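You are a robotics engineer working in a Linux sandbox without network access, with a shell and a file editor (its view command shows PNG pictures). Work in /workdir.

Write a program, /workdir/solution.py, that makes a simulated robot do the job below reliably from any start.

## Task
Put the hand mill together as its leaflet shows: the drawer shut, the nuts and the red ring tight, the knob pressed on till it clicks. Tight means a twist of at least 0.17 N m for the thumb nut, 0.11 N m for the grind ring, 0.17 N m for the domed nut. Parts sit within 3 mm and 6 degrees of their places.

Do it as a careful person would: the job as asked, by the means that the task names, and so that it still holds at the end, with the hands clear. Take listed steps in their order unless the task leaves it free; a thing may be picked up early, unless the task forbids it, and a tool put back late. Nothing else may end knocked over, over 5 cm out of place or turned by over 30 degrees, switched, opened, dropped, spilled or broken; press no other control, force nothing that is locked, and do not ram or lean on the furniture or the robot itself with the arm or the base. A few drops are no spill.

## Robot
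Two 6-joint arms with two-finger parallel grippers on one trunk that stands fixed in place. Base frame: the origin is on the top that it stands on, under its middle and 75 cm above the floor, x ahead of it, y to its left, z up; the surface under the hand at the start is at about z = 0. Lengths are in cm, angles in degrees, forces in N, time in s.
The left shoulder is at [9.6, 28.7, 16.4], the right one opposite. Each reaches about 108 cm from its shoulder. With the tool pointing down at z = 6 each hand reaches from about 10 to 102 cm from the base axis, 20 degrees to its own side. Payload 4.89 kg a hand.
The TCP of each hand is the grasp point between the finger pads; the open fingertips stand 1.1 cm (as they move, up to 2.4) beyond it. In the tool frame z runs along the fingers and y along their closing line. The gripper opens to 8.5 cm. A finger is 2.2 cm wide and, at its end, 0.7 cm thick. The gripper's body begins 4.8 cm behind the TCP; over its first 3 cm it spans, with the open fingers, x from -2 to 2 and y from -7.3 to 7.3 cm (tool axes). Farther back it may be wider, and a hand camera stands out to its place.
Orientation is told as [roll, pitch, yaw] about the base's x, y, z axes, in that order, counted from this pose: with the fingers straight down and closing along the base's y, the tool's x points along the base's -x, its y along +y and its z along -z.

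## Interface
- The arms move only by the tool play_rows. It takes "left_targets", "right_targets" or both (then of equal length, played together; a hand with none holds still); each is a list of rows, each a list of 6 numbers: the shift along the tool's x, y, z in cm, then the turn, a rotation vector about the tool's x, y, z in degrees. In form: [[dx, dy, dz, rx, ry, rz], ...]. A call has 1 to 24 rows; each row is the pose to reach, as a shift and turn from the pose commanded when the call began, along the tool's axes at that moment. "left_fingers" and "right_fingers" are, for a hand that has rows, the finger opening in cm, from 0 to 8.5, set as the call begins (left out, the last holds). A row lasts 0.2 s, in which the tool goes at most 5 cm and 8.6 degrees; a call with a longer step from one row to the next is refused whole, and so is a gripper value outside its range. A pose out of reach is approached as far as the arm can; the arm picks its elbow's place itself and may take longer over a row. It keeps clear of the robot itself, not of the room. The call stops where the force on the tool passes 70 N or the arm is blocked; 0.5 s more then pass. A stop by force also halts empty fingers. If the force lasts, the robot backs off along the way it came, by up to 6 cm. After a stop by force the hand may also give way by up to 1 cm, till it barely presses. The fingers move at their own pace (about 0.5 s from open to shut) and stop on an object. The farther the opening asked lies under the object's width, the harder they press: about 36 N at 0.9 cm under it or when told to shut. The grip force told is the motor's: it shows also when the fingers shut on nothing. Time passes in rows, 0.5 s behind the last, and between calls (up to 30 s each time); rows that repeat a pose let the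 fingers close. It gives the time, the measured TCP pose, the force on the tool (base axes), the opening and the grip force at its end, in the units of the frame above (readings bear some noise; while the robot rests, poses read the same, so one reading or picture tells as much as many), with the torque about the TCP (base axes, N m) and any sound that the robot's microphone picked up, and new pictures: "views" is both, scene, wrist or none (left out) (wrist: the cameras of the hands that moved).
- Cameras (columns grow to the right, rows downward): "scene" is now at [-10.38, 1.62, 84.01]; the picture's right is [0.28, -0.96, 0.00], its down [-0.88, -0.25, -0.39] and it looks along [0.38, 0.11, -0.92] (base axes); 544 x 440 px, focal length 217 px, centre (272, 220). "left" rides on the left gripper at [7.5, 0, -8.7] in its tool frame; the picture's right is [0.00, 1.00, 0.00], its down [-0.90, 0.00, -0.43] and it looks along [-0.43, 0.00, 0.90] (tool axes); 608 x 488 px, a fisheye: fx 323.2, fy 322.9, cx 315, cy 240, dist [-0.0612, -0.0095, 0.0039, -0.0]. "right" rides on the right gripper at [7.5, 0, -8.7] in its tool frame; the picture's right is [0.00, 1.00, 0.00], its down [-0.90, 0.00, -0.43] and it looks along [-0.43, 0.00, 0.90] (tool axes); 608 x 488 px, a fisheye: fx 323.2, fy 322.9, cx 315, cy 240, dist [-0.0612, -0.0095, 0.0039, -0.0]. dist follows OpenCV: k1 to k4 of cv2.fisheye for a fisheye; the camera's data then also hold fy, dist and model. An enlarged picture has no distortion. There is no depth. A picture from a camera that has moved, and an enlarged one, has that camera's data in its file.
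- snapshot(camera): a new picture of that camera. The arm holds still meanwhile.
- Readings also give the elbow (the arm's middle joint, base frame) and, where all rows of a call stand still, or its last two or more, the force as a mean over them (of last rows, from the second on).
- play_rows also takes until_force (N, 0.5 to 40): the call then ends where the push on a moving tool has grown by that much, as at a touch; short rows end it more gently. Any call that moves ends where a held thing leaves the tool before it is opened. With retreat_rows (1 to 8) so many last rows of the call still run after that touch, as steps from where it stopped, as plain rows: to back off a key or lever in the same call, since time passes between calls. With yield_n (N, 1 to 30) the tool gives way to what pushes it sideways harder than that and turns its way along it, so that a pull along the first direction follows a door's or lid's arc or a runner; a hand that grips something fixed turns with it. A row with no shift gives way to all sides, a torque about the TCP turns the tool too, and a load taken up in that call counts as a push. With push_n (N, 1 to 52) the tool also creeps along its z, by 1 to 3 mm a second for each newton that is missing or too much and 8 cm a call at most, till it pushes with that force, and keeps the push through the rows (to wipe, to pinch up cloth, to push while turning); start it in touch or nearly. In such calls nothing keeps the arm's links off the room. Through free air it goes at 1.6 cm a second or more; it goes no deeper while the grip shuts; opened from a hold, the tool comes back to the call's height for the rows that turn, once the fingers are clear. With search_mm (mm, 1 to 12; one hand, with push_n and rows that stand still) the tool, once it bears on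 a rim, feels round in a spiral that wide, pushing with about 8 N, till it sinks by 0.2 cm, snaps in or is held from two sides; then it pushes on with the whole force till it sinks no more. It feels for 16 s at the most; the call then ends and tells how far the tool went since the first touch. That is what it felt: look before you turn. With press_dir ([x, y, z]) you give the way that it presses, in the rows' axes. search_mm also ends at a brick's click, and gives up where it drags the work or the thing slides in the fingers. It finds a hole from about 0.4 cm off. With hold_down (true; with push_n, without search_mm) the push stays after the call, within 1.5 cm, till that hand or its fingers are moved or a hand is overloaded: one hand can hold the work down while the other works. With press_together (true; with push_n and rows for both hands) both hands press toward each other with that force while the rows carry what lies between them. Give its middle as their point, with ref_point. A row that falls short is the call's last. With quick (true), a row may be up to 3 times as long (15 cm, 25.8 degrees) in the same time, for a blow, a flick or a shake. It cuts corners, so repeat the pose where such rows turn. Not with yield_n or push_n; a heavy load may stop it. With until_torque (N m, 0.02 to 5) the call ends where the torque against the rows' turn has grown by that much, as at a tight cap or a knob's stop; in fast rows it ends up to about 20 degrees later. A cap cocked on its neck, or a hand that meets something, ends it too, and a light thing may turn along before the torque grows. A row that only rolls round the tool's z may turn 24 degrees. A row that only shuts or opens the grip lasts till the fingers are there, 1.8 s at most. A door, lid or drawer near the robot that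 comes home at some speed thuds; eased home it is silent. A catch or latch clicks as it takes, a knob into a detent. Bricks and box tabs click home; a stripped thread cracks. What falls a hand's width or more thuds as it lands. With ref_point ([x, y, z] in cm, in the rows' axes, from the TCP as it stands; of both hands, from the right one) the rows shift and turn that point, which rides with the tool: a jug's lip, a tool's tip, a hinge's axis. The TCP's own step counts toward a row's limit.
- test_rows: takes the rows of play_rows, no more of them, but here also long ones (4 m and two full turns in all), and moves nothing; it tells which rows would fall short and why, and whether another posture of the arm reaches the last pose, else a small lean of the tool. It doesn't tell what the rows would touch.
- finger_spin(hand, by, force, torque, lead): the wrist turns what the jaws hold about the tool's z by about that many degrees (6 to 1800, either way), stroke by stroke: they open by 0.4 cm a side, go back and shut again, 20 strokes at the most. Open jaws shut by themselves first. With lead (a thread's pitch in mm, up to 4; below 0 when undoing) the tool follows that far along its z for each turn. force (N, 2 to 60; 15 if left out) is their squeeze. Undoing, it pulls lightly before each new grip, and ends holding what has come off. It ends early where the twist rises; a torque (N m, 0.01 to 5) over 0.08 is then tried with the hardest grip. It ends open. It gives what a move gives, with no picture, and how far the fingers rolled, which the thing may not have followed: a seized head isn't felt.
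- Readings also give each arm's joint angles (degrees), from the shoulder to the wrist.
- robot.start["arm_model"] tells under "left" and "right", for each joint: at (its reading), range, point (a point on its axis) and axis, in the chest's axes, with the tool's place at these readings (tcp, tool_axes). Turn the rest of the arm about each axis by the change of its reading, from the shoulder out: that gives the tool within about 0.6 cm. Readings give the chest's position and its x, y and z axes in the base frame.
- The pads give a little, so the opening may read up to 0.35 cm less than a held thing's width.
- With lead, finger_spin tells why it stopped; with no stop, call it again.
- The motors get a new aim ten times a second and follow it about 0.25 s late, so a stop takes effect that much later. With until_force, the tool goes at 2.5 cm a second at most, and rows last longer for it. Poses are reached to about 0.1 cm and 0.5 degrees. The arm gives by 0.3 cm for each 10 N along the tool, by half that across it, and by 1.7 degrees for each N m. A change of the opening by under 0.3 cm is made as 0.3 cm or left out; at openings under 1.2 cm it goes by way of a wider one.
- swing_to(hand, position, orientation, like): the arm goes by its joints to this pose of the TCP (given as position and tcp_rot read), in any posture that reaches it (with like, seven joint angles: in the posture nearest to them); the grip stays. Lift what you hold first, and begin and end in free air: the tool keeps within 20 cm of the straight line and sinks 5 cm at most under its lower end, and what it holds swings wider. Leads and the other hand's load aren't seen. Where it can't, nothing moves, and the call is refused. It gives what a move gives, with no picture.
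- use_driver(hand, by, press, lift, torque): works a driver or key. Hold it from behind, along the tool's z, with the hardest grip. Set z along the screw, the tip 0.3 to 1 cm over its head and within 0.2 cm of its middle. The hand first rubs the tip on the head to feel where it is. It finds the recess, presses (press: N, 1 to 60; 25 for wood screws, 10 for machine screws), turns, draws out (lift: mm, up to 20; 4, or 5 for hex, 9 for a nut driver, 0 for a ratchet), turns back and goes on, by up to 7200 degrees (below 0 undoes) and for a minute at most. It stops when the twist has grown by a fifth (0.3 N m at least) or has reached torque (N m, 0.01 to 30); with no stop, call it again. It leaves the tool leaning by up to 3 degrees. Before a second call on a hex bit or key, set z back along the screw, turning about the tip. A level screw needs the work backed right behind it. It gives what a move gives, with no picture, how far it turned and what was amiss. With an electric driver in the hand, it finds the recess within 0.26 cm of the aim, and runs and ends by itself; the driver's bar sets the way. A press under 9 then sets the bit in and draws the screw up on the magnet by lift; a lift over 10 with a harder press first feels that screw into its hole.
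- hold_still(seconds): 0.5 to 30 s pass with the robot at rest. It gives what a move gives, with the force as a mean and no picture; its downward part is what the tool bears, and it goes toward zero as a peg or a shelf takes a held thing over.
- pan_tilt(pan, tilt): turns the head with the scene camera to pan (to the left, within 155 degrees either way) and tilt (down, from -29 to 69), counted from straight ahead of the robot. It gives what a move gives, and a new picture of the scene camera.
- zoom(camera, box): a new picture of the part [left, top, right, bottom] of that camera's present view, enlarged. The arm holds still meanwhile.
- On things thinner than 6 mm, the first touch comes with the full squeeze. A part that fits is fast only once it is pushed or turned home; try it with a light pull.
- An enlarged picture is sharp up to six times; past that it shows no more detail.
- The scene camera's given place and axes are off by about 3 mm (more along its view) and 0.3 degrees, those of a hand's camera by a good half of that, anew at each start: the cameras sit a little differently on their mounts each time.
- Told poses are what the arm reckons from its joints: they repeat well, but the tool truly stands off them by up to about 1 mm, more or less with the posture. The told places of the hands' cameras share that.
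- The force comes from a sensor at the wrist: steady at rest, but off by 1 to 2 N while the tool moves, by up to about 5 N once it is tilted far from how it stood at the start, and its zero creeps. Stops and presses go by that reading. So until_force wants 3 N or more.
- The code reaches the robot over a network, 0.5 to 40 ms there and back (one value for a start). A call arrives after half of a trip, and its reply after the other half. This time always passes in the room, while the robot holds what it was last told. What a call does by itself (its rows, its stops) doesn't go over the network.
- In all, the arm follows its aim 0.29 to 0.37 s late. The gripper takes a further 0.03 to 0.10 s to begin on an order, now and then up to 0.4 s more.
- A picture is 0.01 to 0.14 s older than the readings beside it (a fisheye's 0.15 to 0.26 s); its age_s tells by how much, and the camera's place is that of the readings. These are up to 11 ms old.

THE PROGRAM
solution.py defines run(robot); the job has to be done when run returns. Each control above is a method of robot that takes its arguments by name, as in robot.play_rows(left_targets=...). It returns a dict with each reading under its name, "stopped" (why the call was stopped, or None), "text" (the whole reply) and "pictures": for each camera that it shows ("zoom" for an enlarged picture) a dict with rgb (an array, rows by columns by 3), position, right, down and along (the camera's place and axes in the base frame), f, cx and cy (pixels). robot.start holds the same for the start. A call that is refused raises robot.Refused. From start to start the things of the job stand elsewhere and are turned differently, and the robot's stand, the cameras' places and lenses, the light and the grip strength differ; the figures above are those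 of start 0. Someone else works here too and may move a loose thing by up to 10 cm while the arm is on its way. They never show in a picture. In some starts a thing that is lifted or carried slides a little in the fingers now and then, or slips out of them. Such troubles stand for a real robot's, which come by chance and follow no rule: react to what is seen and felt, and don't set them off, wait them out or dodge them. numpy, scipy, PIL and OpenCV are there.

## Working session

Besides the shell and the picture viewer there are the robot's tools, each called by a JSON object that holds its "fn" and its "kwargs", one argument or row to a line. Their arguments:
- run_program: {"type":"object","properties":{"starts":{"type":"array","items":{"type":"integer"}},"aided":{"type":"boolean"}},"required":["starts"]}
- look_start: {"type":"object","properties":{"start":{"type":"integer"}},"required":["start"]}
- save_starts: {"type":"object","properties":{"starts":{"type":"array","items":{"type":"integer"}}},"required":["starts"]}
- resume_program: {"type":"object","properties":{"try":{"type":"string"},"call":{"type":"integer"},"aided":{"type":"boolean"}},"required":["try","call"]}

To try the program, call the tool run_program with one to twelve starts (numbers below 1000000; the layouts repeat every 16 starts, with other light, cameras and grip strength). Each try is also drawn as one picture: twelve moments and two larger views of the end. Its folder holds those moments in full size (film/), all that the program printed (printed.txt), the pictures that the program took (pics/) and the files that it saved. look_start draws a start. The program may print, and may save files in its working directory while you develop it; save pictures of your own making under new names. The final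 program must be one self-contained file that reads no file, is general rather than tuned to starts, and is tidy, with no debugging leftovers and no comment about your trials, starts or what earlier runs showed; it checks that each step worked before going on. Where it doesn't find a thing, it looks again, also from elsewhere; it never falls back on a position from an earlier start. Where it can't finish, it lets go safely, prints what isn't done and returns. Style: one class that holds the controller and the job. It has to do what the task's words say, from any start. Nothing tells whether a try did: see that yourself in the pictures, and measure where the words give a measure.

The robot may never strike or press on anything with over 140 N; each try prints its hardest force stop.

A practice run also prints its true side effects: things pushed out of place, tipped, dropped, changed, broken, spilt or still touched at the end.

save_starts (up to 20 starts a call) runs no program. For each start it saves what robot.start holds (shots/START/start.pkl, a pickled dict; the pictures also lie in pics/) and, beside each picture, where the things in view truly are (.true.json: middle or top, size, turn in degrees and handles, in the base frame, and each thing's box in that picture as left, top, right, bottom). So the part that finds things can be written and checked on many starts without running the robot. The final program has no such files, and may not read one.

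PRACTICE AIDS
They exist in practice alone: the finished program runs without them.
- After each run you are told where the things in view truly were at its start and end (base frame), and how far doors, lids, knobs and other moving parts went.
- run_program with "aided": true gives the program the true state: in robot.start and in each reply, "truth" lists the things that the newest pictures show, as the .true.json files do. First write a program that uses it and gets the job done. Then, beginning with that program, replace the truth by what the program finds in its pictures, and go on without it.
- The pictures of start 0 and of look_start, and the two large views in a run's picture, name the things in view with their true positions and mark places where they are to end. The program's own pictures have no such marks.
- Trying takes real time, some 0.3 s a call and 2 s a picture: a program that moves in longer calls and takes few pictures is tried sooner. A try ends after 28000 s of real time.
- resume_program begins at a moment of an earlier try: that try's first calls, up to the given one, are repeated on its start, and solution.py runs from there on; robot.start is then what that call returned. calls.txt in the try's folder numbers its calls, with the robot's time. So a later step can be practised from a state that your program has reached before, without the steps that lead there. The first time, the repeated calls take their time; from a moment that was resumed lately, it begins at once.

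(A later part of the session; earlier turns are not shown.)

```bash
cd /workdir && cat src/25_find.py src/30_survey.py
```

```text
    # ---------------------------------------------------------------- finding things
    def paint_maps(self, view):
        """How much the pixels of the halved picture look like each paint. Grey ones have to stand out as well."""
        if "paints" not in view.layers:
            image = cv2.resize(view.rgb, None, fx=0.5, fy=0.5, interpolation=cv2.INTER_AREA)
            logs = np.log((image + 2.0) / (view.grey + 2)).astype(np.float32)
            colours = np.dstack([-np.diff(logs), logs.mean(-1)])
            window = int(np.clip(2 * view.f[0] / view.pose[2, 3], 4, 90)) * 2 + 1
            change = logs - np.log((cv2.medianBlur(image, window) + 2.0) / (view.grey + 2))
            fine = cv2.GaussianBlur(np.log(view.rgb.mean(-1, dtype=np.float32) + 2), (0, 0), max(window / 70, 0.7))
            specks = cv2.morphologyEx(fine, cv2.MORPH_TOPHAT, np.ones((window // 6 * 2 + 1,) * 2))
            specks = cv2.GaussianBlur(np.clip(specks - 0.05, 0, 0.4), (0, 0), window / 14)[::2, ::2]
            marks = {"steel": ramp(specks, 0, 0.08), "ivory": ramp(specks, 0, 0.08), "white": ramp(change[..., 2], 0.1, 0.4),
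                     "black": ramp(-change.mean(-1), 0.05, 0.25)}
            maps = [np.exp(-0.5 * (((colours - row[:3]) / row[3:]) ** 2).sum(-1)) * marks.get(paint, 1)
                    for paint, row in PAINTS.items()]
            view.layers["paints"] = np.array([cv2.GaussianBlur(one, (0, 0), 0.8) for one in maps], np.float16)
        return view.layers["paints"]

    def open_map(self, view, name, top):
        """Which pixels of the halved picture show neither the robot nor a known thing, but for the top searched."""
        size = self.paint_maps(view).shape[:0:-1]
        pixels = np.stack(np.meshgrid(*(np.arange(3, 2 * length, 6) for length in size)), -1)
        points, eye = at_height(view, pixels, 0).reshape(-1, 3), view.pose[:3, 3]
        if "robot" not in view.layers:
            view.layers["robot"] = ~behind(view.balls, points, eye, 0.3) & (unit(points - eye) @ view.pose[:3, 2] > 0.6)
        if top == "case":
            points = at_height(view, pixels, DECK).reshape(-1, 3)
        screens = [(form, pose, 0.5) for form, pose, _ in [*self.screens(name, top), *view.held.values()]]
        shown = view.layers["robot"] & self.unscreened(eye, points, view.balls[:0], screens)
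        return np.pad(cv2.resize(shown.reshape(pixels.shape[:2]).astype(np.uint8), size), 1)

    def resemblance(self, probes, poses, views, masks, picks=slice(None)):
        """For each pose: how much better the colours suit the thing on it than round it."""
        points, normals, paints, on = (rows[picks] for rows in vars(probes).values())
        sums = np.zeros((2, len(poses), len(points)))
        for view, mask in zip(views, masks):
            toward = view.pose[:3, 3] - poses[:, :3, 3]
            near = np.flatnonzero(unit(toward) @ view.pose[:3, 2] < -0.4)
            turns, toward = poses[near, :3, :3], toward[near]
            pixels = project(view, points @ turns.transpose(0, 2, 1) + poses[near, None, :3, 3]) / 2
            u, v = np.clip(pixels + 1, 0, np.array(mask.shape[::-1]) - 1).astype(int).transpose(2, 0, 1)
            sharp = np.minimum(view.f[0] / np.linalg.norm(toward, axis=1, keepdims=True) / 8, 1)
            weights = mask[v, u] * ramp((unit(toward)[:, None] @ turns)[:, 0] @ normals.T, -0.1, 0.3) * sharp
            sums[0, near] += weights * np.pad(self.paint_maps(view), ((0, 0), (1, 1), (1, 1)))[paints, v, u]
            sums[1, near] += weights
        inside, outside = (sums[0][:, part].sum(1) / (sums[1][:, part].sum(1) + 0.2 * part.sum() + 1e-6) for part in (on, ~on))
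        return inside - outside

    def support(self, points, top, margin=0.0):
        """The height of what these points lie over: the top of the board or the case, grown by the margin, or the table."""
        if top not in self.things:
            return np.zeros(np.shape(points)[:-1])
        local = carry(inverse(self.things[top].pose), points)
        return TOPS[top] * (np.abs(local[..., :2]) < SHAPES[top].corners.max(0)[:2] + margin).all(-1)

    def likelihood(self, places):
        """Places behind the leaflets' row or toward the neighbour's work count for less."""
        if "leaflet" not in self.things:
            return 1.0
        return 0.55 ** np.add(places[:, 0] > self.foot() + 1, places[:, 1] < self.right_edge, dtype=float)

    def guesses(self, name, views, places, top):
        """The poses on these places that suit the colours best, with their scores."""
        kind = kind_of(name)
        tilt, size = tilts_of(kind)[0], SHAPES[kind].size
        probes, masks = probes_of(kind, tilt), [self.open_map(view, name, top) for view in views]
        places = places + np.outer(self.support(places, top) * (size < 8), Z)
        places = places[self.unscreened(1000 * Z, places + 0.5 * Z, MAST[:1], self.screens(name))]
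        yaws = [0] if kind == "leaflet" or kind in BANDS and not any(tilt) else range(0, 360, 12)

        def lying(yaw):
            return resting(kind, tilt, yaw) + np.pad(places[:, :, None], ((0, 0), (0, 1), (3, 0)))
        central = np.argsort(np.linalg.norm(carry(resting(kind, tilt), probes.points)[:, :2], axis=1) + 99 * ~probes.on)[:8]
        rough = self.resemblance(probes, lying(0), views, masks, central)
        places = places[np.argsort(-rough * self.likelihood(places))[:4000 // len(yaws) + 500]]
        poses = np.vstack([lying(yaw) for yaw in yaws])
        middles, found = np.tile(places, (len(yaws), 1)), []
        scores = self.resemblance(probes, poses, views, masks) * self.likelihood(middles)
        while len(found) < 8 and scores.max() > max([0.03, *(0.3 * score for score, _ in found)]):
            best = scores.argmax()
            found.append((scores[best], poses[best]))
            scores[np.linalg.norm(middles - middles[best], axis=1) < size + 0.5] = 0
        return found

    def agreement(self, form, pose, views, screens, blur, shifts=np.zeros((1, 3))):
        """For each shift of the pose: how much of the shape's outline runs along edges in the views."""
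        total = np.zeros(len(shifts))
        for view in views:
            points, steps = self.outline(form, pose, view, screens)
            if len(points) < 4:
                continue
            pixels = project(view, points)
            moves = (project(view, points + 0.01 * np.eye(3)[:, None]) - pixels) / 0.01
            scale = np.linalg.norm(moves) / (2 * len(points)) ** 0.5
            level = int(scale > 25)
            key = "edges", level, max(round(blur * scale / 2 ** level), 0.6)
            if key not in view.layers:
                image = self.layer(view, level)
                slope = (cv2.Sobel(image, -1, 1, 0) + 1j * cv2.Sobel(image, -1, 0, 1)) / (image.mean(-1, keepdims=True) + 0.3)
                grain = (slope ** 2).sum(-1) / ((np.abs(slope) ** 2).sum(-1) + 0.2 ** 2)
                view.layers[key] = cv2.GaussianBlur(np.dstack([grain.real, grain.imag]), (0, 0), key[2])
            along = (project(view, points + steps) - pixels) @ [1, 1j] / scale
            across = -along ** 2 / (np.abs(along) + 1e-9)
            grain = sample(view.layers[key], (pixels + np.tensordot(shifts, moves, 1)) / 2 ** level)
            total += grain[..., 0] @ across.real + grain[..., 1] @ across.imag - 0.15 * np.abs(along).sum()
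        return total / len(views) / (2 * np.pi * form.size)

    def likeliest(self, form, poses, views, screens, blur, shifts=np.zeros((1, 3)), count=1):
        """Of these poses, each with any of the shifts, those whose outlines run best along the edges."""
        scores = np.array([self.agreement(form, pose, views, screens, blur, shifts) for pose in poses])
        return [shifted(poses[k], shifts[scores[k].argmax()]) for k in np.argsort(-scores.max(1))[:count]]

    def candidates(self, name, views, middles, span, top="board"):
        """Poses within the span of the middles where the thing may lie, the likeliest first."""
        kind, ranked = kind_of(name), []
        form, middles = SHAPES[kind], np.array(middles)
        places = grid_round((middles.min(0) + middles.max(0)) / 2, np.ptp(middles, axis=0) / 2 + span,
                            np.clip(form.size / 5, 0.4, 1))
        reaches = np.multiply((1, 0.6, 0.4, 0.3), np.interp(form.size, (2.5, 4.5, 11), (0.7, 1.3, 2)))
        for score, pose in self.guesses(name, views, places, top):
            give = (1, 1, 0.02, 0.1, 0.1, 0 if kind in BANDS and form.size < 5 else 8)
            pose, share = self.fit(form, pose, views, give, reaches, self.screens(name), about=form.middle)
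            ranked.append((share * score ** 0.5, pose))
        self.say("candidates", name, *[f"{show(pose)} {rank:.2f}" for rank, pose in sorted(ranked, key=lambda one: -one[0])[:4]])
        return [pose for _, pose in sorted(ranked, key=lambda one: -one[0])]

    def postures(self, kind, guess, top):
        """The ways in which a thing may lie at the guess, in groups of one tilt, and whether that tilt is loose."""
        place = carry(guess, SHAPES[kind].middle)
        if kind == "spindle" and tilt_of(guess) < 10:
            yield [guess], False
            return
        for tilt, height in itertools.product(tilts_of(kind), {float(self.support(place, top, margin)) for margin in (-1.5, 1.0)}):
            loose = np.linalg.norm(tilt) % 180 > 1 or kind == "crank" and any(tilt)
            groups = ([range(0, 360, 12 if loose else 360)] if kind in BANDS and kind != "spindle" else
                      yaw_of(guess) + np.add.outer(np.arange(0, 360, 90), (-5, -2, 0, 2, 5)))
            for yaws in groups:
                yield [resting(kind, tilt, yaw, (*place[:2], height)) for yaw in yaws], loose

    def tumbled(self, name, views, middle, span):
        """Poses of any tilt in which a part may lean on others, within the span of the middle, with their scores.
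        They are drawn at random, bred by their colours, and then fitted to the edges."""
        form, probes, screens = SHAPES[kind_of(name)], probes_of(kind_of(name)), self.screens(name)
        masks, centre = [self.open_map(view, name, "case") for view in views], np.average(form.skin[:, :3], 0, form.skin[:, 6])

        def scored(places, turns):
            poses = np.tile(np.eye(4), (len(places), 1, 1))
            poses[:, :3, :3], poses[:, :3, 3] = turns.as_matrix(), places - turns.apply(centre)
            lowest = (poses[:, 2, :3] @ load_balls(kind_of(name))[:, :3].T).min(1) + poses[:, 2, 3]
            astray = np.abs(lowest - np.clip(lowest, 0, 2 + 1.5 * self.support(places, "case", form.size)))
            return poses, self.resemblance(probes, poses, views, masks) - astray / 10
        places, turns = middle + self.random.uniform(-1, 1, (20000, 3)) * span, Rotation.random(20000, self.random)
        best = np.argsort(-scored(places, turns)[1])
        best = best[np.sort(np.unique((places[best] / np.max(span) * 5).round(), axis=0, return_index=True)[1])[:100]]
        for scatter in np.geomspace(1, 0.15, 9):
            parents = np.repeat(best, 24)
            steps = self.random.normal(0, scatter, (len(parents), 6)) * (np.arange(len(parents)) % 24 > 0)[:, None]
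            places, turns = places[parents] + 1.3 * steps[:, :3], Rotation.from_rotvec(0.5 * steps[:, 3:]) * turns[parents]
            poses, scores = scored(places, turns)
            best = scores.reshape(-1, 24).argmax(1) + np.arange(0, len(parents), 24)
        starts, found = poses[best[np.argsort(-scores[best])[:70]]], []
        reach = min(form.size / 6, 1.2)
        for stage in range(5):
            for pose in starts:
                pose, share = self.fit(form, pose, views, (1, 1, 1, 15, 15, 15), np.geomspace(reach, 0.07, 6), screens, about=centre)
                if carry(pose, form.corners)[:, 2].min() > -0.4:
                    found.append((self.agreement(form, pose, views, screens, 0)[0] * share / 0.55, pose))
            found.sort(key=lambda one: -one[0])
            changes = ([frame(centre, turn) for turn in Rotation.create_group("O").as_matrix()] if stage % 2 else
                       [frame(centre + 0.6 * reach * step[:3], 12 * step[3:]) for step in self.random.normal(size=(20, 6))])
            starts = [pose @ change @ frame(-centre) for _, pose in found[:2] for change in changes]
        return found[:10]

    def propped(self, name, pose):
        """Whether a round part lies on a side that it can rest on, or has a known thing to lean on."""
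        kind = kind_of(name)
        return (any(abs(tilt_of(pose) - side) < 8 for side in sides_of(kind))
                or self.obstacles([name]).query(carry(pose, SHAPES[kind].cloud))[0].min() < 0.45)

    def lacks_bore(self, pose, view):
        """Whether the view is bright where it should look into the dark bore in a part's underside."""
        slant = angle(-pose[:3, 2], view.pose[:3, 3] - pose[:3, 3])
        return 20 < slant < 60 and sample(self.layer(view, 0), project(view, pose[None, None, :3, 3])).mean() > 0.6

    def recognise(self, name, views, guess):
        """How the thing near the guess lies, from close views: its pose, how well edges and colours bear
        that out, and its lead over any other way to lie."""
        kind, screens, found = kind_of(name), self.screens(name), []
        form, top = SHAPES[kind], "case" if guess[2, 3] > DECK / 2 else "board"
        for poses, loose in self.postures(kind, guess, top):
            shifts = np.vstack([grid_round((0, 0), 1.2 + form.size / 9, 0.1) + up * Z for up in (0, 0.2)[:1 + loose]])
            spin = 0 if kind in BANDS and not loose else 5
            give = (0.3, 0.3, 0.3, 10, 10, spin) if loose else (0.3, 0.3, 0.02, 0.1, 0.1, spin)
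            for pose in self.likeliest(form, poses, views, screens, 0.04, shifts, 3 if len(poses) > 5 else 1):
                pose, _ = self.fit(form, pose, views, give, (0.15, 0.1, 0.1, 0.07, 0.06), screens, about=form.middle)
                score = self.agreement(form, pose, views, screens, 0)[0] * (0.88 if loose or tilt_of(pose) > 5 else 1)
                if loose and kind in BANDS and not self.propped(name, pose):
                    score *= 0.75
                if kind in ("dome", "knob") and any(self.lacks_bore(pose, view) for view in views):
                    score *= 0.6
                if not (loose and kind in BANDS and abs(wrap(tilt_of(pose), 180)) < 12):
                    found.append((score, tidied(kind, pose)))
        if self.failures and form.size > 3 and max(score for score, _ in found) < 0.8 * CLARITY[name]:
            found += [(score, tidied(kind, pose))
                      for score, pose in self.tumbled(name, views, carry(guess, form.middle), form.size / 2)]
        score, pose = max(found, key=lambda one: one[0])
        axis = 0 if kind in ("drawer", "crank") else 2
        rivals = [other for other, rival in found if angle(rival[:3, axis], pose[:3, axis]) > 20]
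        probes = probes_of(kind, max(tilts_of(kind), key=lambda tilt: frame(turn=tilt)[2, :3] @ pose[2, :3]))
        colour = self.resemblance(probes, pose[None], views, [self.open_map(view, name, top) for view in views])[0]
        if kind == "spindle" and tilt_of(pose) < 10:
            colour = 0.4
        return Record(pose=pose, credit=score / CLARITY[name] * max(colour, 0) ** 0.25,
                      score=score / CLARITY[name], colour=colour,  # dev
                      lead=1 - max(rivals, default=0) / max(score, 0.01))


    # ---------------------------------------------------------------- the survey of the table
    def foot(self):
        """The x at which the leaflet stands on the table."""
        leaflet = self.things["leaflet"]
        return carry(leaflet.pose, leaflet.form.corners)[:, 0].min()

    def fence(self):
        """Walls to keep off: the room's, the row in which the leaflets stand, and a lid over the neighbour's work.
        The last two give way where a part has been seen."""
        foot = self.foot()
        places = np.array([carry(thing.pose, thing.form.middle) for name, thing in self.things.items() if name != "leaflet"])
        self.right_edge = min(self.right_edge, self.things["board"].pose[1, 3] - 17, places[:, 1].min() - 6.5)
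        ys = np.arange(-70.0, 110)
        ys = ys[(np.abs(ys - self.things["leaflet"].pose[1, 3]) > 21)
                & (np.abs(ys - places[places[:, 0] > foot - 3, 1:2]) > 11).all(0)]
        self.walls = np.array([(foot + 0.55 * z, y, z) for y in ys for z in range(28)]
                              + [(foot + 20, y, z) for y in range(-60, 100, 3) for z in range(0, 90, 3)]
                              + [(x, -54, z) for x in range(-20, 80, 3) for z in range(0, 90, 3)]
                              + [(foot - back, self.right_edge - y, 12.5) for back in range(5, 36) for y in range(14)])
        self.walls = self.walls[np.linalg.norm(self.walls - SHOULDER, axis=1) > 24]

    def overview(self, pan, tilt):
        """Whole pictures of the head and of both parked hands."""
        for hand in HANDS:
            self.park(hand)
        self.lens["scene"] = self.view_of("scene", self.call("pan_tilt", pan=pan, tilt=tilt)["pictures"]["scene"])
        return [self.lens["scene"], *(self.picture(hand) for hand in HANDS)]

    def find_workplace(self):
        """Finds the case, the board and the leaflet, and checks both hands' cameras on the case."""
        views, wanted = [], {"case", "board", "leaflet"}
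        for pan, tilt in ((15, 66), (40, 55), (-10, 55)):
            views += self.overview(pan, tilt)
            self.things = {}
            for name, middle, span in (("case", (32, 15), (34, 45)), ("board", (32, 0), (34, 45)), ("leaflet", (62, 15), (18, 30))):
                if poses := self.candidates(name, views, [middle], span):
                    self.things[name] = new_thing(name, poses[0])
                    self.trace("wide", self.things[name], views, poses[0], 0)
            if wanted <= set(self.things):
                self.fence()
                for hand in HANDS:
                    self.calibrate(hand)
                self.move_case(max((self.things["case"].pose @ frame(turn=yaw * Z) for yaw in (0, 180)), key=self.openness))
                return
        raise RuntimeError(f"not found: {', '.join(wanted - set(self.things))}")

    def inspect(self, name, guess):
        """Looks at the guess closely from two sides, and from more while it is in doubt how the thing lies."""
        form, views, found = SHAPES[kind_of(name)], [], None
        while len(views) < 4 and (len(views) < 2 or found.credit > 0.36 and (found.lead < 0.16 or found.credit < 0.48)):
            view = self.look(carry(guess, form.corners), 21 + form.size, [name], views, [v.camera for v in views[:1]] or HANDS)
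            if view is None:
                break
            views.append(view)
            if len(views) > 1:
                found = self.recognise(name, views, guess)
                self.judge(name, views, guess, found)
        return found

    def find(self, name, guesses):
        """Inspects the guesses till one of them clearly is the thing, or takes the best that is good enough."""
        best = None
        for guess in guesses[:4]:
            found = self.inspect(name, guess)
            if found and found.credit > (best.credit if best else 0.42):
                best = found
                if best.credit > 0.5:
                    break
        if best:
            self.things[name] = new_thing(name, best.pose)
            self.fence()

    def spindle_stands(self, views):
        """Where the spindle may stand in the board, the likelier first. That also tells which way the board lies."""
        board = self.things["board"]
        pose, _ = self.fit(board.form, board.pose, views, (1, 1, 0.02, 0.05, 0.05, 3), (1.2, 0.8, 0.5, 0.3, 0.2), self.screens("board"))
        poses = [flat(pose), flat(pose) @ frame(turn=180 * Z)]
        scores = [self.agreement(SHAPES["spindle"], pose @ SPINDLE_STAND, views, self.screens("spindle"), 0.1,
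                                 grid_round((0, 0), 0.5, 0.1)).max() for pose in poses]
        self.say("stands", show(pose), np.array(scores))
        board.pose = poses[np.argmax(scores)]
        return [board.pose @ SPINDLE_STAND]

    def search(self, names, middles):
        """Looks over the table round the middles for those parts that are not known, if need be from two sides."""
        span, others = (14.5, 16), [[self.lens["scene"]] for _ in middles]
        for _ in range(2):
            if set(names) <= set(self.things):
                return
            views = []
            for middle, earlier in zip(middles, others):
                if view := self.look(grid_round(middle, span, 4.8) + Z, 36, others=earlier):
                    views.append(view)
                    earlier[:] = [view]
            self.keep("tiles", views)
            for name in names:
                if name == "spindle" and name not in self.things:
                    self.find(name, self.spindle_stands(views))
                if name not in self.things:
                    self.find(name, self.candidates(name, views, middles, np.add(span, 4)))

    def search_table(self):
        """Searches the whole workplace for all parts that are not known."""
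        corner = np.array([self.foot(), self.things["board"].pose[1, 3]])
        self.search(CLARITY, corner + [(-37.5, -9), (-8.5, -9), (-8.5, 22.5), (-8.5, 54), (-37.5, 54), (-37.5, 22.5)])

    def forget(self, thing):
        """Notes that a thing is no longer sure to be where it was."""
        self.last_seen[thing.name] = thing.pose[:2, 3]
        if thing.name != "case":
            del self.things[thing.name]

    def search_deck(self, name):
        """Looks from three sides whether the part has fallen onto the case."""
        case, views = self.things["case"].pose, []
        for _ in range(3):
            views += filter(None, [self.look(carry(case, grid_round((0, 0), 6.5, 3.2) + DECK * Z), 25, ["case"], views)])
        self.find(name, self.candidates(name, views, [case[:2, 3]], 8, "case"))

    def located(self, name):
        """The part; if it is not known, it is searched for, first where it was last seen."""
        if name not in self.things and name in self.last_seen:
            self.search([name], [self.last_seen[name]])
        if name not in self.things and name in self.last_seen:
            self.search_deck(name)
        if name not in self.things:
            self.search_table()
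        if name not in self.things:
            raise RuntimeError(f"the {name} is nowhere to be seen")
        return self.things[name]
```

```bash
cd /workdir && cat src/40_grip.py
```

```text
    # ---------------------------------------------------------------- taking hold
    def station(self, hand, poses, width, opening, obstacles, others, limit):
        """The best of these tool poses to come straight down to, and its cost, if that is under the limit.
        The open hand has to clear the obstacles, and the fingers should not shut on the others."""
        joints = joints_for(hand, poses)
        costs = np.nan_to_num(strain(joints) + np.abs(joints[:, 5] - self.joints(hand)[5]) / 900, nan=np.inf)
        order = [k for k in np.argsort(costs) if costs[k] < limit]
        shut = frame((0, 0, fingertip(width) - fingertip(opening)))
        best, arm = None, self.parked(OTHER[hand])[1]
        for k, room in zip(order, self.room(hand, joints_for(hand, poses[order] @ shut), opening, obstacles, None, arm)):
            if room > 0.11 and costs[k] < limit:
                above = [shifted(poses[k], up * Z) for up in (0.6, 1.3, 2.2, 3.5, 5, 6.5, 8, 10, 12.5)]
                room = self.room(hand, joints_for(hand, above), opening, obstacles, None, arm).min()
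                cost = costs[k] + 4 * max(0.45 - room, 0) + 10 * max(0.1 - self.room(hand, joints[[k]], width, others)[0], 0)
                if room > 0.11 and cost < limit:
                    best, limit = poses[k], cost
        return best, np.inf if best is None else limit

    def plan(self, thing, goals, steepest=180, hands=HANDS, worst=MAKESHIFT):
        """A grip that serves both to take the thing and to set it down at one of the goals, or None."""
        starts, options = thing.pose @ likenesses(thing.kind), []
        for grip in grips_of(thing.kind):
            if abs(grip.lean) <= steepest and grip.cost < worst:
                ends = [(poses @ grip.pose) for poses in (starts, goals)]
                ends = [poses[(poses[:, 2, 2] < -0.45)] for poses in ends]
                ends = [poses[(placed(poses, gripper_balls(round(grip.width, 1))[::3]) @ [0, 0, 1, -1]).min(1) > 0.1]
                        for poses in ends]
                if all(len(poses) for poses in ends):
                    slant = sum(angle(poses[:, :3, 2], -Z).min() for poses in ends)
                    options.append((grip.cost + slant / 70 + self.whim(), grip, ends))
        obstacles = self.obstacles(), self.obstacles([thing.name])
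        distaste = {hand: max(thing.pose[1, 3] * MIRROR[hand][1], 0) / 80 + 2 * self.whim() for hand in hands}
        best, lowest = None, np.inf
        for least, grip, ends in sorted(options, key=lambda option: option[0]):
            for hand, play in itertools.product(hands, (1.5, 0.7)):
                cost, found = least + (play < 1) * 0.7 + distaste[hand], {}
                openings = min(grip.width + play, 8.5), min(grip.width + 0.7, 8.5)
                for end in (0, 1) if len(starts) < len(goals) else (1, 0):
                    if cost < lowest:
                        found[end], more = self.station(hand, ends[end], grip.width, openings[end], obstacles[end],
                                                        obstacles[1], lowest - cost)
                        cost += more
                if cost < lowest:
                    best, lowest = Record(hand=hand, grip=grip, take=found[0], put=found[1], opening=openings[0]), cost
            if least > lowest - 0.4:
                break
        return best

    def take(self, thing, plan):
        """Picks the thing up after a last look at it."""
        hand, grip = plan.hand, plan.grip
        self.park(OTHER[hand])
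        self.travel(hand, shifted(plan.take, 6.5 * Z), plan.opening)
        view = self.picture(hand, carry(thing.pose, thing.form.corners))
        give = (0.3, 0.3, 0.02, 0.1, 0.1, 0 if thing.kind in BANDS else 2)
        pose, share = self.fit(thing.form, thing.pose, [view], give, (0.3, 0.15, 0.08, 0.06), self.screens(thing.name))
        self.trace("last look", thing, [view], pose, share)
        goal, thing.pose = pose @ inverse(thing.pose) @ plan.take, pose
        trouble = "is not where it was"
        if share > 0.25:
            self.glide(hand, shifted(goal, (min(thing.form.size, 2.0) + 1.0) * Z), 2.0)
            trouble = "was met too early"
            if not (self.glide(hand, goal, 0.4, until_force=9) and gap(self.tool(hand), goal)[0] > 0.25):
                self.set_fingers(hand, 0)
                trouble = "was missed" if abs(self.opening(hand) - grip.width + 0.05) > min(0.35, grip.width / 2) else None
        if trouble:
            self.forget(thing)
            raise RuntimeError(f"the {thing.name} {trouble}")
        thing.grip, thing.pinch, thing.width = inverse(grip.pose), grip.point, self.opening(hand)
        thing.home = goal @ thing.grip
        thing.grip[:3, 3] += (carry(inverse(self.tool(hand)) @ goal, carry(thing.grip, grip.point))
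                              - carry(thing.grip, grip.point)) * [1, 0, 1]
        self.load[hand], thing.fitted = thing, False
        shaft = [shifted(self.aim[hand], up * Z) for up in (1.5, 2.7, 4, 5.2, 6.5)[:2 if thing.name == "case" else None]]
        room = self.room(hand, joints_for(hand, shaft, slack=4), grip.width, self.obstacles(), self.carried(hand), self.body(OTHER[hand]))
        top = shaft[np.cumprod(room > min(room[0], 0.3) - 0.1).sum() - 1]
        self.way_out[hand] = top[:3, 3]
        if self.play(hand, [*line(self.aim[hand], shaft[0], 0.5), *line(shaft[0], top, 1.5), top]):
            raise RuntimeError(f"the {thing.name} did not come up")
        self.check_hold(hand)

    def holds(self, hand):
        return self.load[hand] is not None and self.opening(hand) > self.load[hand].width / 2

    def check_hold(self, hand):
        """Looks how the thing sits in the fingers."""
        thing = self.load[hand]
        view = self.picture(hand, carry(self.tool(hand) @ thing.grip, thing.form.corners))
        pose, share = self.fit_load(thing, view)
        self.trace("in hand", thing, [view], pose, share, view.tool @ thing.grip, view.tool)
        if share < 0.2 or self.opening(hand) < thing.width - 0.3:
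            raise RuntimeError(f"the {thing.name} has slipped")
        thing.grip = inverse(view.tool) @ pose

    def fit_load(self, thing, view):
        """The pose of a held thing, which may have slid or swung between the pads, and the share of its edges seen."""
        form, start, axes, large = thing.form, view.tool @ thing.grip, view.tool[:3, :3], thing.form.size > 3
        give = (0.2, 0.02, 0.05, 0.1, 3 if large else 0.3, 0 if thing.kind in BANDS else 0.5)
        if thing.kind in ("case", "drawer"):
            give = (0.2, 0.1, 0.1, 3, 3, 2)
        pose, share = self.fit(form, start, [view], give, (0.3, 0.2, 0.1, 0.06, 0.05), (), axes, thing.pinch)
        poses = [turned(start, turn * axes[:, 1], carry(start, thing.pinch)) for turn in range(-14, 15, 2) if large or not turn]
        rough, = self.likeliest(form, poses, [view], (), 0.03, grid_round((0, 0), (0.6, 0.4 * large), 0.08) @ axes.T[[0, 2, 1]])
        slid = self.fit(form, rough, [view], give, (0.1, 0.06, 0.05), (), axes, thing.pinch)
        return slid if slid[1] > share + 0.1 else (pose, share)

    def let_go(self, hand, play=0.7):
        thing = self.load[hand]
        thing.pose, thing.grip, self.load[hand] = self.tool(hand) @ thing.grip, None, None
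        self.set_fingers(hand, self.opening(hand) + play)

    def lower(self, hand, goal):
        """Takes the held part down through the goal till it meets something. Returns how far it stays above it."""
        thing = self.load[hand]
        for force in (4, 5, 6):
            self.glide(hand, shifted(goal, -0.9 * Z) @ inverse(thing.grip), 0.2, until_force=force)
            self.call("hold_still", seconds=0.5)
            if not self.holds(hand):
                raise RuntimeError(f"the {thing.name} has slipped")
            left = (self.tool(hand) @ thing.grip)[2, 3] - goal[2, 3]
            self.brief(hand, f"lowered {thing.name} {left:.2f}")
            if left < 0.2:
                break
        return left

    def set_down(self, hand, pose):
        """Sets the hand's load on the table at about this pose, lets go and draws back."""
        self.travel(hand, shifted(pose, 1.5 * Z) @ inverse(self.load[hand].grip))
        self.lower(hand, pose)
        self.let_go(hand)
        self.nudge(hand, 6 * Z, 1.5)
        self.way_out[hand] = None

    # ---------------------------------------------------------------- setting parts aside
    def standing(self, without):
        """The ground plan of the mast and of all else that stands on the table, as points."""
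        points = np.vstack([self.obstacles(without).data, MAST[0, :3] + 6 * heading(np.arange(0, 360, 15))])
        return np.unique((points[points[:, 2] < 15] * [1, 1, 0] / 0.7).round(), axis=0) * 0.7

    def work_places(self, step):
        """Points of the table within easy reach, clear of the arms' shoulders."""
        places = grid_round((self.foot() - 18, self.things["board"].pose[1, 3] + 18), (18, 32), step)
        return places[(np.linalg.norm(places[:, None, :2] - BASES[:, :2], axis=-1).min(1) > 30) & (places[:, 0] > 15)]

    def plan_aside(self, thing):
        """A plan that sets a part upright on a free, handy place, or else on its side as a step toward that."""
        places, tilted = self.work_places(2.0), tilt_of(thing.pose) > 5
        free = np.minimum(cKDTree(self.standing([thing.name])).query(places)[0], bay_gaps(self.bay, places).min(0))
        costs = (np.linalg.norm(places - thing.pose[:3, 3], axis=1) / 12 + np.abs(places[:, 0] - 35) / 8
                 - 2 * np.minimum(free - thing.form.size, 4))
        places = thinned(places[np.argsort(costs)[:25 if tilted else 12]], 5)[0]

        def goals(tilt, places=places, yaws=range(0, 360, 20)):
            axis = X if thing.kind == "drawer" else Y
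            return np.array([resting(thing.kind, sign * tilt * axis, yaw + 90 * (1 - sign), place)
                             for place in places for yaw in yaws for sign in (1, -1)[:1 + (tilt > 0)]])

        def righting(thing):
            tilts = (90,) if thing.kind == "spindle" else (0, 20) if thing.kind in BANDS else (0, 20, 45, 62)
            return next(filter(None, (self.plan(thing, goals(tilt), worst=np.inf) for tilt in tilts[:4 if tilted else 1])), None)
        if (plan := righting(thing)) or thing.kind not in BANDS or tilt_of(thing.pose) < 70:
            return plan
        for place, yaw in itertools.product(places, range(0, 360, 45)):
            sides = goals(90, [place], [yaw])
            if (plan := self.plan(thing, sides)) and righting(new_thing(thing.name, sides[0])):
                return plan
        return tilt_of(thing.pose) > 115 and self.plan(thing, goals(180))

    def shift(self, thing, plan):
        """Carries a thing to another place on the table, and sees how it has come to stand."""
        self.say("shift", thing.name, plan.hand, plan.grip.lean, show(plan.take), show(plan.put))
        self.take(thing, plan)
        self.set_down(plan.hand, plan.put @ inverse(plan.grip.pose))
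        if thing.name == "case":
            self.find_mill(plan.hand, self.aim[plan.hand], carry(thing.pose, DECK * Z))
        else:
            self.forget(thing)
            self.find(thing.name, [thing.pose])

    def ready(self, name, planner):
        """The part, and the planner's plan for it. A part that lies tilted or awkwardly is first set aside."""
        for _ in range(4):
            thing = self.located(name)
            if plan := planner(thing):
                return thing, plan
            if not (plan := self.plan_aside(thing)):
                self.forget(thing)
                raise RuntimeError(f"there is no way to take the {name}")
            self.shift(thing, plan)
        raise RuntimeError(f"there is no way to bring the {name} to the mill")
```

```bash
cd /workdir && cat src/50_mount.py src/55_screw.py
```

```text
    # ---------------------------------------------------------------- bringing parts to the mill
    def seats(self, name):
        """The poses, in the case's axes, in which the part may come to rest on the mill."""
        x, height, above, _ = PLACES[name]
        yaw = self.crank_yaw if name in ("crank", "knob") else 0
        return frame(turn=yaw * Z) @ frame((x, 0, height + above)) @ likenesses(kind_of(name))

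    def plan_seat(self, thing, hands=HANDS):
        """A plan to take the part to its place on the mill, or None. Only the spindle is taken however it lies."""
        if tilt_of(thing.pose) > 5 and thing.name != "spindle":
            return None
        steepest = 0 if thing.kind in (*THREADS, "knob") else 180
        goals = self.things["case"].pose @ self.seats(thing.name)
        return self.plan(thing, goals, steepest, hands) or self.plan(thing, goals)

    def find_mill(self, hand, near, key):
        """Looks at the mill from about this tool pose, so that the key point shows, and corrects the mill's pose."""
        case, load = self.things["case"], self.load[hand]
        marks = np.vstack([key + 0.7 * heading(np.arange(0, 360, 45)),
                           carry(case.pose, [(x, y, DECK) for x in (-6.4, 0, 6.4) for y in (-6.4, 0, 6.4)]),
                           carry(case.pose, [(x, 0, POST_TIP) for x in (-POST, POST)])])
        obstacles, other, best, lowest = self.obstacles(), self.body(OTHER[hand]), None, np.inf
        for up, back in itertools.product((0, 3, 6, 10, 15), (0, 3, 6, 9, -3, -6, -9)):
            pose = shifted(near, up * Z - back * unit(near[:3, 0] * [1, 1, 0]))
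            view = Record(**{**vars(self.lens[hand]), "pose": pose @ HAND_CAMERA})
            view.balls = placed(pose, gripper_balls(round(self.opening(hand), 1))[:-8])
            seen = self.in_sight(view, marks, [(load.form, pose @ load.grip, 0.3)] if load else [])
            cost = 3 * (1 - seen[:8].mean()) + 2 * (1 - seen[8:].mean()) + (up + abs(back)) / 25 + self.whim() / 2
            if cost < lowest and self.room(hand, joints_for(hand, [pose]), self.opening(hand), obstacles,
                                           self.carried(hand), other)[0] > 0.8:
                best, lowest = pose, cost
        if best is None:
            raise RuntimeError(f"the {hand} hand has no place to see the mill from")
        self.travel(hand, best)
        self.fit_mill(self.picture(hand, marks))

    def fit_mill(self, view):
        """Corrects the poses of the mill and of the spindle in it by a picture."""
        case, screens = self.things["case"], self.screens("case")
        give, reaches = (0.5, 0.5, 0.03, 0.03, 0.03, 2), (0.9, 0.6, 0.35, 0.2, 0.12, 0.08, 0.06)
        pose, share = self.fit(case.form, flat(case.pose), [view], give, reaches, screens)
        if share < 0.45:
            poses, screens = [flat(case.pose) @ frame(turn=yaw * Z) for yaw in range(-18, 19, 2)], self.screens("case", *PLACES)
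            rough, = self.likeliest(case.form, poses, [view], screens, 0.12, grid_round((0, 0), 2.4, 0.2))
            moved = self.fit(case.form, rough, [view], give, reaches[2:], screens)
            pose, share = moved if moved[1] > max(share + 0.1, 0.4) else (pose, share)
        self.trace("mill", case, [view], pose, share)
        if share < 0.25:
            self.forget(case)
            raise RuntimeError("the mill is not where it was")
        self.move_case(pose)
        spindle = self.things.get("spindle")
        if spindle and spindle.fitted:
            pose, share = self.fit(spindle.form, spindle.pose, [view], (0.03, 0.03, 0.02, 1.5, 1.5, 0),
                                   (0.6, 0.4, 0.25, 0.15, 0.08, 0.06), self.screens("spindle"), about=0.5 * Z)
            self.trace("tip", spindle, [view], pose, share)
            if share > 0.3:
                spindle.pose = pose

    def find_crank(self, hand):
        """Looks which way the crank points."""
        crank, case = self.things["crank"], self.things["case"]
        view = self.picture(hand, carry(crank.pose, crank.form.corners))
        poses = [turned(crank.pose, yaw * Z, crank.pose[:3, 3]) for yaw in range(-20, 21)]
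        pose, = self.likeliest(crank.form, poses, [view], self.screens("crank"), 0.08)
        pose, share = self.fit(crank.form, pose, [view], (0.05, 0.05, 0.05, 0.3, 0.5, 3), (0.3, 0.2, 0.1, 0.06), self.screens("crank"))
        self.trace("crank", crank, [view], pose, share)
        if share < 0.25:
            raise RuntimeError("the crank is not where it was")
        crank.pose, self.crank_yaw = pose, wrap(yaw_of(pose) - yaw_of(case.pose))

    def settle(self, hand, goal):
        """Lowers the held part to the goal. Where it bears on a rim, it is stirred under a light push, then made
        to feel round for its hole. Returns how far it stays above the goal."""
        left = self.lower(hand, goal)
        for stir, search in ((0.12 * heading(np.arange(0, 720, 60)), {}), ([0 * Z], {"search_mm": 3})):
            if left > 0.28:
                start = self.aim[hand]
                self.play(hand, [*(shifted(start, by) for by in stir), start], push_n=8, **search,
                          press_dir=[float(v) for v in -start[2, :3]])
                self.brief(hand, "felt")
                drift = (self.aim[hand] - start)[:3, 3] * [1, 1, 0]
                goal, self.way_out[hand] = shifted(goal, drift), self.way_out[hand] + drift
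                left = self.lower(hand, goal)
        return left

    def bring(self, name, hands=HANDS):
        """Takes the part and lowers it onto its place on the mill. Returns the hand, which still holds it."""
        thing, plan = self.ready(name, functools.partial(self.plan_seat, hands=hands))
        case, (_, _, above, entry) = self.things["case"], PLACES[name]
        hand, seat = plan.hand, inverse(case.pose) @ plan.put @ inverse(plan.grip.pose)
        self.say("plan", name, hand, "lean", plan.grip.lean, "cost", plan.grip.cost, show(plan.take), show(plan.put))
        self.take(thing, plan)
        for _ in range(3):
            top = shifted(case.pose @ seat, (entry - seat[2, 3]) * Z)
            self.find_mill(hand, shifted(top, 2 * Z) @ inverse(thing.grip), top[:3, 3])
            self.check_hold(hand)
            goal = case.pose @ seat
            if name == "knob":
                self.find_crank(hand)
                goal[:2, 3] = carry(self.things["crank"].pose, (CRANK_ARM, 0, 2))[:2]
            top = shifted(goal, (entry + 0.4 - seat[2, 3]) * Z)
            if entry == SPINDLE_TIP:
                top[:2, 3] = carry(self.things["spindle"].pose, 12.8 * Z)[:2]
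            self.travel(hand, shifted(top, Z) @ inverse(thing.grip))
            self.glide(hand, top @ inverse(thing.grip), 0.5)
            left = self.settle(hand, goal)
            if -(0.9 if name == "knob" else 0.3 if thing.kind in THREADS else 0.3 + above) < left < 0.28:
                return hand
            self.back_out(hand)
        raise RuntimeError(f"the {name} does not go onto its place")

    def leave(self, hand, height):
        """Lets go of the part, which then sits at this height on the mill, and draws back."""
        thing = self.load[hand]
        self.let_go(hand)
        thing.pose, thing.fitted = flat(thing.pose, height), True
        self.back_out(hand)

    def put_on(self, name):
        self.leave(self.bring(name), PLACES[name][1])

    # ---------------------------------------------------------------- the drawer
    def pusher(self, y):
        """The pose in which the corner of the shut fingers stands at this y before the case, at the drawer's knob."""
        case = self.things["case"].pose
        return hand_pose(carry(case, (0, y, FLOOR + 1.8)), yaw_of(case) + 90, -20) @ frame((1.05, 0, -2.3))

    def pushing_hand(self):
        """A hand that has room to push the drawer shut, or None."""
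        for hand in sorted(HANDS, key=self.is_parked):
            joints = joints_for(hand, [self.pusher(y) for y in (-14, -11, -8)])
            if self.room(hand, joints, 0, self.obstacles(["drawer"]), None, self.parked(OTHER[hand])[1]).min() > 0.3:
                return hand
        return None

    def plan_drawer(self, drawer):
        """A plan to take the drawer and slide it into the case, or None."""
        case = self.things["case"].pose
        plan = self.plan(drawer, case @ frame((0, -5.2, FLOOR + 0.2))[None])
        if plan:
            joints = joints_for(plan.hand, [shifted(plan.put, -back * case[:3, 1]) for back in (3.4, 6.8)])
            if self.room(plan.hand, joints, 0.4, self.obstacles(["drawer"]), None, self.parked(OTHER[plan.hand])[1]).min() > 0.3:
                return plan
        return None

    def insert_drawer(self):
        """Carries the drawer by a side wall as far into the case as the fingers allow."""
        drawer, plan = self.ready("drawer", self.plan_drawer)
        hand, case = plan.hand, self.things["case"]
        self.say("plan drawer", hand, "lean", plan.grip.lean, show(plan.take), show(plan.put))

        def at(y, up=0):
            return case.pose @ frame((0, y, FLOOR + 0.2 + up)) @ inverse(drawer.grip)
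        self.take(drawer, plan)
        for _ in range(3):
            self.find_mill(hand, at(-12, 8), carry(case.pose, (0, -6.4, DECK)))
            self.travel(hand, at(-12))
            self.check_hold(hand)
            self.glide(hand, at(-12))
            for force in (4, 4.5, 5):
                self.glide(hand, at(-5.2), 0.3, until_force=force)
                self.brief(hand, "drawer in")
                if gap(self.tool(hand), at(-5.2))[0] < 0.4:
                    self.fit_mill(self.picture(hand, carry(case.pose, case.form.corners)))
                if gap(self.tool(hand), at(-5.2))[0] < 0.4 and self.holds(hand):
                    self.let_go(hand, 1.2)
                    drawer.fitted = True
                    self.nudge(hand, 10 * Z, 2)
                    self.way_out[hand] = None
                    return
            self.back_out(hand)
        raise RuntimeError("the drawer does not go into the case")

    def drawer_gap(self, hand):
        """Looks how far the drawer stands out of its shut place."""
        drawer, case = self.things["drawer"], self.things["case"]
        self.find_mill(hand, shifted(self.pusher(-14), 6 * Z), carry(case.pose, (0, -6.4, 3)))
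        poses = [case.pose @ DRAWER_SHUT @ frame(-out * Y) for out in np.arange(0, 6.5, 0.1)]
        view = self.picture(hand, carry(case.pose, [(x, y, z) for x in (-6, 6) for y in (-13, -5) for z in (0, 6)]))
        scores = [self.agreement(drawer.form, pose, [view], self.screens("drawer"), 0.05)[0] for pose in poses]
        self.trace("drawer gap", drawer, [view], poses[np.argmax(scores)], max(scores))
        drawer.pose = poses[np.argmax(scores)]
        return np.argmax(scores) * 0.1

    def shut_drawer(self):
        """Pushes the drawer by its knob till it is seen to be shut."""
        hand = self.pushing_hand() or min(HANDS, key=self.is_parked)
        self.park(OTHER[hand])
        for _ in range(3):
            out = self.drawer_gap(hand)
            if out < 0.15:
                return
            if self.pushing_hand() != hand:
                raise RuntimeError("there is no room to push the drawer")
            self.travel(hand, self.pusher(-8.5 - out), 0)
            self.glide(hand, self.pusher(-7.6), 0.3, until_force=8)
            self.glide(hand, self.pusher(-6.75), 0.1, until_force=8)
            self.brief(hand, "pushed")
            self.things["drawer"].pose = self.things["case"].pose @ DRAWER_SHUT
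            self.back_out(hand)
        raise RuntimeError("the drawer does not shut")

    # ---------------------------------------------------------------- threads
    def roll(self, hand, degrees, step, fingers=None, wait=0, **options):
        """Turns the tool about its own axis, clockwise from above, after the fingers have had so many rows."""
        start, count = self.aim[hand], int(abs(degrees) / step) + 1
        turns = [start @ frame(turn=degrees * (k + 1) / count * Z) for k in range(count)]
        return self.play(hand, [start] * wait + turns, fingers, **options)

    def twist(self, hand):
        return self.now[hand + "_ft_torque"][2]

    def sweep(self, hand, name, other):
        """The widest stroke that the hand can make on a threaded part, with the other arm's balls where they are:
        the yaw at which it begins and its span; or None."""
        kind, yaws = kind_of(name), np.arange(0, 360, 10)
        place = carry(self.things["case"].pose, (PLACES[name][0], 0, PLACES[name][1] + 0.5 + fingertip(BANDS[kind][1])))
        obstacles, free = self.obstacles([name, "crank"]), True
        for up in (2.5, 0):
            joints = joints_for(hand, [hand_pose(place + up * Z, yaw) for yaw in yaws])
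            free &= self.room(hand, joints, BANDS[kind][1] + 0.8, obstacles, None, other) > 0.25
        for half in range(8, 2, -1):
            fits = np.all([np.roll(free, k) for k in range(-half, half + 1)], 0)
            if fits.any():
                return yaws[fits][np.abs(joints[fits, 5]).argmin()] + 10 * half, 20 * half
        return None

    def screw(self, hand, thing, start, span):
        """Runs a part that rests on its thread down to its seat, stroke by stroke, and tightens it."""
        (pitch, tight), (_, seat, above, _) = THREADS[thing.kind], PLACES[thing.name]
        width, height, turned_by = BANDS[thing.kind][1], thing.pose[2, 3], 0
        expected = max(height - seat, 0) / pitch * 360
        first = hand_pose(thing.pose[:3, 3] + (0.5 + fingertip(width)) * Z, start)
        self.travel(hand, shifted(first, 2.5 * Z), width + 0.8)
        self.glide(hand, first, 0.8)
        while turned_by < expected + 900:
            top = self.aim[hand]
            stopped = self.roll(hand, span, 9 if turned_by + span > expected - 200 else 23, 0, 3, until_torque=0.08)
            if self.opening(hand) < width - 0.4:
                self.forget(thing)
                raise RuntimeError(f"the {thing.name} has left its thread")
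            done = turn_of(inverse(top) @ self.aim[hand])[2]
            turned_by += done
            self.brief(hand, f"stroke {turned_by:.0f}")
            self.roll(hand, -done, 23, width + 0.8, 3 if stopped else 2)
            thing.pose[2, 3] = max(height - turned_by / 360 * pitch, seat)
            if stopped and (felt := self.tighten(hand, width, span, tight)):
                self.say("tight", thing.name, turned_by / 360, felt)
                if turned_by < expected - 540:
                    self.undo(hand, thing, span, turned_by + 360)
                    raise RuntimeError(f"the {thing.name} has jammed on its thread")
                thing.pose[2, 3] = seat
                self.back_out(hand)
                return
            if height - thing.pose[2, 3] - (first[2, 3] - self.aim[hand][2, 3]) > 0.1:
                self.glide(hand, shifted(first, (thing.pose[2, 3] - height) * Z))
        thing.fitted, thing.pose[2, 3] = False, seat + above
        raise RuntimeError(f"the {thing.name} does not take its thread")

    def tighten(self, hand, width, span, tight):
        """Turns on in small steps till the twist is well over what counts as tight, then opens and turns back.
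        Returns the greatest twist felt if that was enough."""
        top, zero, felt = self.aim[hand], self.twist(hand), [0.0]
        self.set_fingers(hand, 0)
        while 4 * len(felt) < min(span, 64) and max(felt) < tight + 0.07 and (len(felt) < 7 or max(felt) > 0.05):
            self.roll(hand, 4, 5)
            felt.append(self.twist(hand) - zero)
        self.say("felt", np.array(felt), zero)
        self.roll(hand, -turn_of(inverse(top) @ self.aim[hand])[2], 23, width + 0.8, 4)
        return max(felt) if max(felt) > tight + 0.025 else None

    def undo(self, hand, thing, span, degrees):
        """Unscrews a part, which then lies loose on its thread."""
        for _ in range(int(degrees / span) + 1):
            self.roll(hand, span, 23, BANDS[thing.kind][1] + 0.8, 2)
            self.roll(hand, -span, 12, 0, 3)
        thing.fitted, thing.pose[2, 3] = False, sum(PLACES[thing.name][1:3])

    def start_thread(self, name, hands):
        """Sets the part on its thread unless it is there, and has one of these hands see where it sits."""
        case, (x, seat, above, entry) = self.things["case"], PLACES[name]
        if not (name in self.things and self.things[name].fitted):
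            hand = self.bring(name, hands)
            self.leave(hand, seat + above)
            if hand in hands:
                return hand
        hand, thing = hands[0], self.things[name]
        self.park(OTHER[hand])
        start, span = self.sweep(hand, name, self.body(OTHER[hand]))
        self.find_mill(hand, hand_pose(carry(case.pose, (x, 0, entry + 5)), start - span / 2), carry(case.pose, (x, 0, entry)))
        thing.pose = case.pose @ frame((x, 0, thing.pose[2, 3]))
        return hand

    def screwing_hands(self, name):
        return [hand for hand in HANDS if self.sweep(hand, name, self.parked(OTHER[hand])[1])]

    def fasten(self, name):
        """Puts a thumb nut or the ring on and screws it tight."""
        hands = self.screwing_hands(name)
        if not hands:
            raise RuntimeError(f"there is no room to turn the {name}")
        hand = self.start_thread(name, hands)
        self.screw(hand, self.things[name], *self.sweep(hand, name, self.parked(OTHER[hand])[1]))

    # ---------------------------------------------------------------- the crank, its nut and its knob
    def cages(self, crank_yaw):
        """The ways for one hand to keep the crank from turning, its fingers on both sides of the crank's end,
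        while the other turns the domed nut; the roomiest first."""
        case, obstacles, ways = self.things["case"].pose, self.obstacles(["crank", "dome"]), []
        yaw = yaw_of(case) + crank_yaw
        end = carry(case, PLACES["crank"][1] * Z) + 7.6 * heading(yaw)
        for hand, lean in itertools.product(HANDS, (-60, 60, -45, -75, 75, 90, -90)):
            pose = hand_pose(end, yaw + 180 * (lean < 0), lean) @ frame((1.0 - fingertip(2.6)) * Z)
            joints = joints_for(OTHER[hand], [pose, pose @ frame(-5 * Z)])
            if self.room(OTHER[hand], joints, 2.6, obstacles).min() > 0.8 and strain(joints).max() < 1.2:
                arm = np.vstack([placed(pose, gripper_balls(2.6)), arm_at(OTHER[hand], joints[0])[1]])
                if stroke := self.sweep(hand, "dome", arm):
                    cost = strain(joints[0]) + (160 - stroke[1]) / 60 + abs(abs(lean) - 60) / 60 + self.whim()
                    ways.append(Record(hand=hand, pose=pose, stroke=stroke, cost=cost))
        return sorted(ways, key=lambda way: way.cost)

    def choose_crank_yaw(self):
        """Picks a direction for the crank in which it can be held; over a corner of the case if possible,
        so that the push on the knob does not tip the mill. Returns whether there is one."""
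        options = [(way.cost + abs(yaw) / 180 + 1.5 * (yaw % 90 == 0), yaw)
                   for yaw in range(-135, 181, 45) for way in self.cages(yaw)[:1]]
        self.crank_yaw = min(options, default=(0, 0))[1]
        return bool(options)

    def square_spindle(self):
        """Turns the spindle's square to suit the crank, by shutting the fingers on it. Where they meet
        its corners, they try from another side."""
        case = self.things["case"]
        for hand in sorted(HANDS, key=self.is_parked):
            place = carry(case.pose, (PLACES["spindle"][1] + 11.05 + fingertip(0.7)) * Z)
            poses = np.array([hand_pose(place, yaw_of(case.pose) + self.crank_yaw + yaw) for yaw in range(0, 360, 90)])
            pose, _ = self.station(hand, poses, 0.7, 2.0, self.obstacles(["collar"]), self.obstacles(PLACES), np.inf)
            if pose is not None:
                self.park(OTHER[hand])
                pose = inverse(case.pose) @ pose
                self.find_mill(hand, shifted(case.pose @ pose, 5 * Z), carry(case.pose, SPINDLE_TIP * Z))
                self.travel(hand, shifted(case.pose @ pose, 3 * Z), 2.0)
                self.glide(hand, case.pose @ pose, 1.0)
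                for turn in (0, 30, -30, 45):
                    self.roll(hand, turn, 15)
                    self.roll(hand, -turn, 8, 0.45, 5)
                    flats = 0.62 < self.opening(hand) < 0.78
                    self.brief(hand, "square")
                    self.set_fingers(hand, 2.0)
                    if flats:
                        self.back_out(hand)
                        return
        raise RuntimeError("the spindle's square cannot be set")

    def fit_crank(self):
        self.choose_crank_yaw()
        self.say("crank yaw", self.crank_yaw)
        self.square_spindle()
        self.put_on("crank")

    def fasten_dome(self):
        """Screws the domed nut tight while the other hand keeps the crank from turning."""
        ways = self.cages(self.crank_yaw)
        if not ways:
            raise RuntimeError("there is no room to hold the crank")
        hand = self.start_thread("dome", [ways[0].hand])
        holder, dome = OTHER[hand], self.things["dome"]
        self.find_crank(hand)
        self.park(hand)
        for way in self.cages(self.crank_yaw):
            if way.hand == hand and self.travel(holder, way.pose @ frame(-5 * Z), 2.6, needed=False):
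                if self.glide(holder, way.pose, 1.0, until_force=8):
                    raise RuntimeError("the fingers met the crank")
                self.screw(hand, dome, *way.stroke)
                self.park(hand)
                self.back_out(holder)
                self.park(holder)
                return
        raise RuntimeError("the other hand does not get to the crank")

    def press_knob(self):
        """Sets the knob on the crank's pin and presses till it clicks."""
        hand = self.bring("knob")
        self.heard, zero = "", self.force(hand)[2]
        for _ in range(25):
            self.nudge(hand, -0.12 * Z)
            self.brief(hand, "press")
            if self.heard or self.force(hand)[2] - zero > 32:
                break
        if not any(sound in self.heard for sound in ("snap", "click")):
            raise RuntimeError("the knob does not click")
        knob = self.load[hand]
        self.nudge(hand, (PLACES["knob"][1] - 0.5 - (self.tool(hand) @ knob.grip)[2, 3]) * Z, 0.2)
        self.leave(hand, PLACES["knob"][1])

    def turn_crank(self):
        """Turns the crank by its knob to lie along the bridge, as the leaflet draws it."""
        case, crank, knob = (self.things[name] for name in ("case", "crank", "knob"))
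        width, obstacles = BANDS["knob"][1] + 0.35, self.obstacles(["crank", "knob"])

        def arc(side):
            count = int(abs(self.crank_yaw) / 6) + 2
            return [hand_pose(carry(case.pose, CRANK_ARM * heading(yaw) + (18.2 + fingertip(width)) * Z), yaw_of(case.pose) + yaw + side)
                    for yaw in np.linspace(self.crank_yaw, -np.sign(self.crank_yaw) * 1.3, count)]
        for hand, side in itertools.product(sorted(HANDS, key=self.is_parked), (0, 180)):
            joints = joints_for(hand, arc(side))
            if self.room(hand, joints, width, obstacles, None, self.parked(OTHER[hand])[1]).min() > 0.5 and np.ptp(joints[:, 5]) < 200:
                self.park(OTHER[hand])
                self.travel(hand, shifted(arc(side)[0], 3.5 * Z), width + 1.2)
                self.glide(hand, arc(side)[0], 0.8, until_force=8)
                self.set_fingers(hand, width)
                self.play(hand, [*arc(side), arc(side)[-1]])
                self.set_fingers(hand, width + 1.2)
                self.nudge(hand, 5 * Z, 1.5)
                for thing in (crank, knob):
                    thing.pose = turned(thing.pose, -self.crank_yaw * Z, case.pose[:3, 3])
                self.crank_yaw, self.way_out[hand] = 0, None
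                return
```

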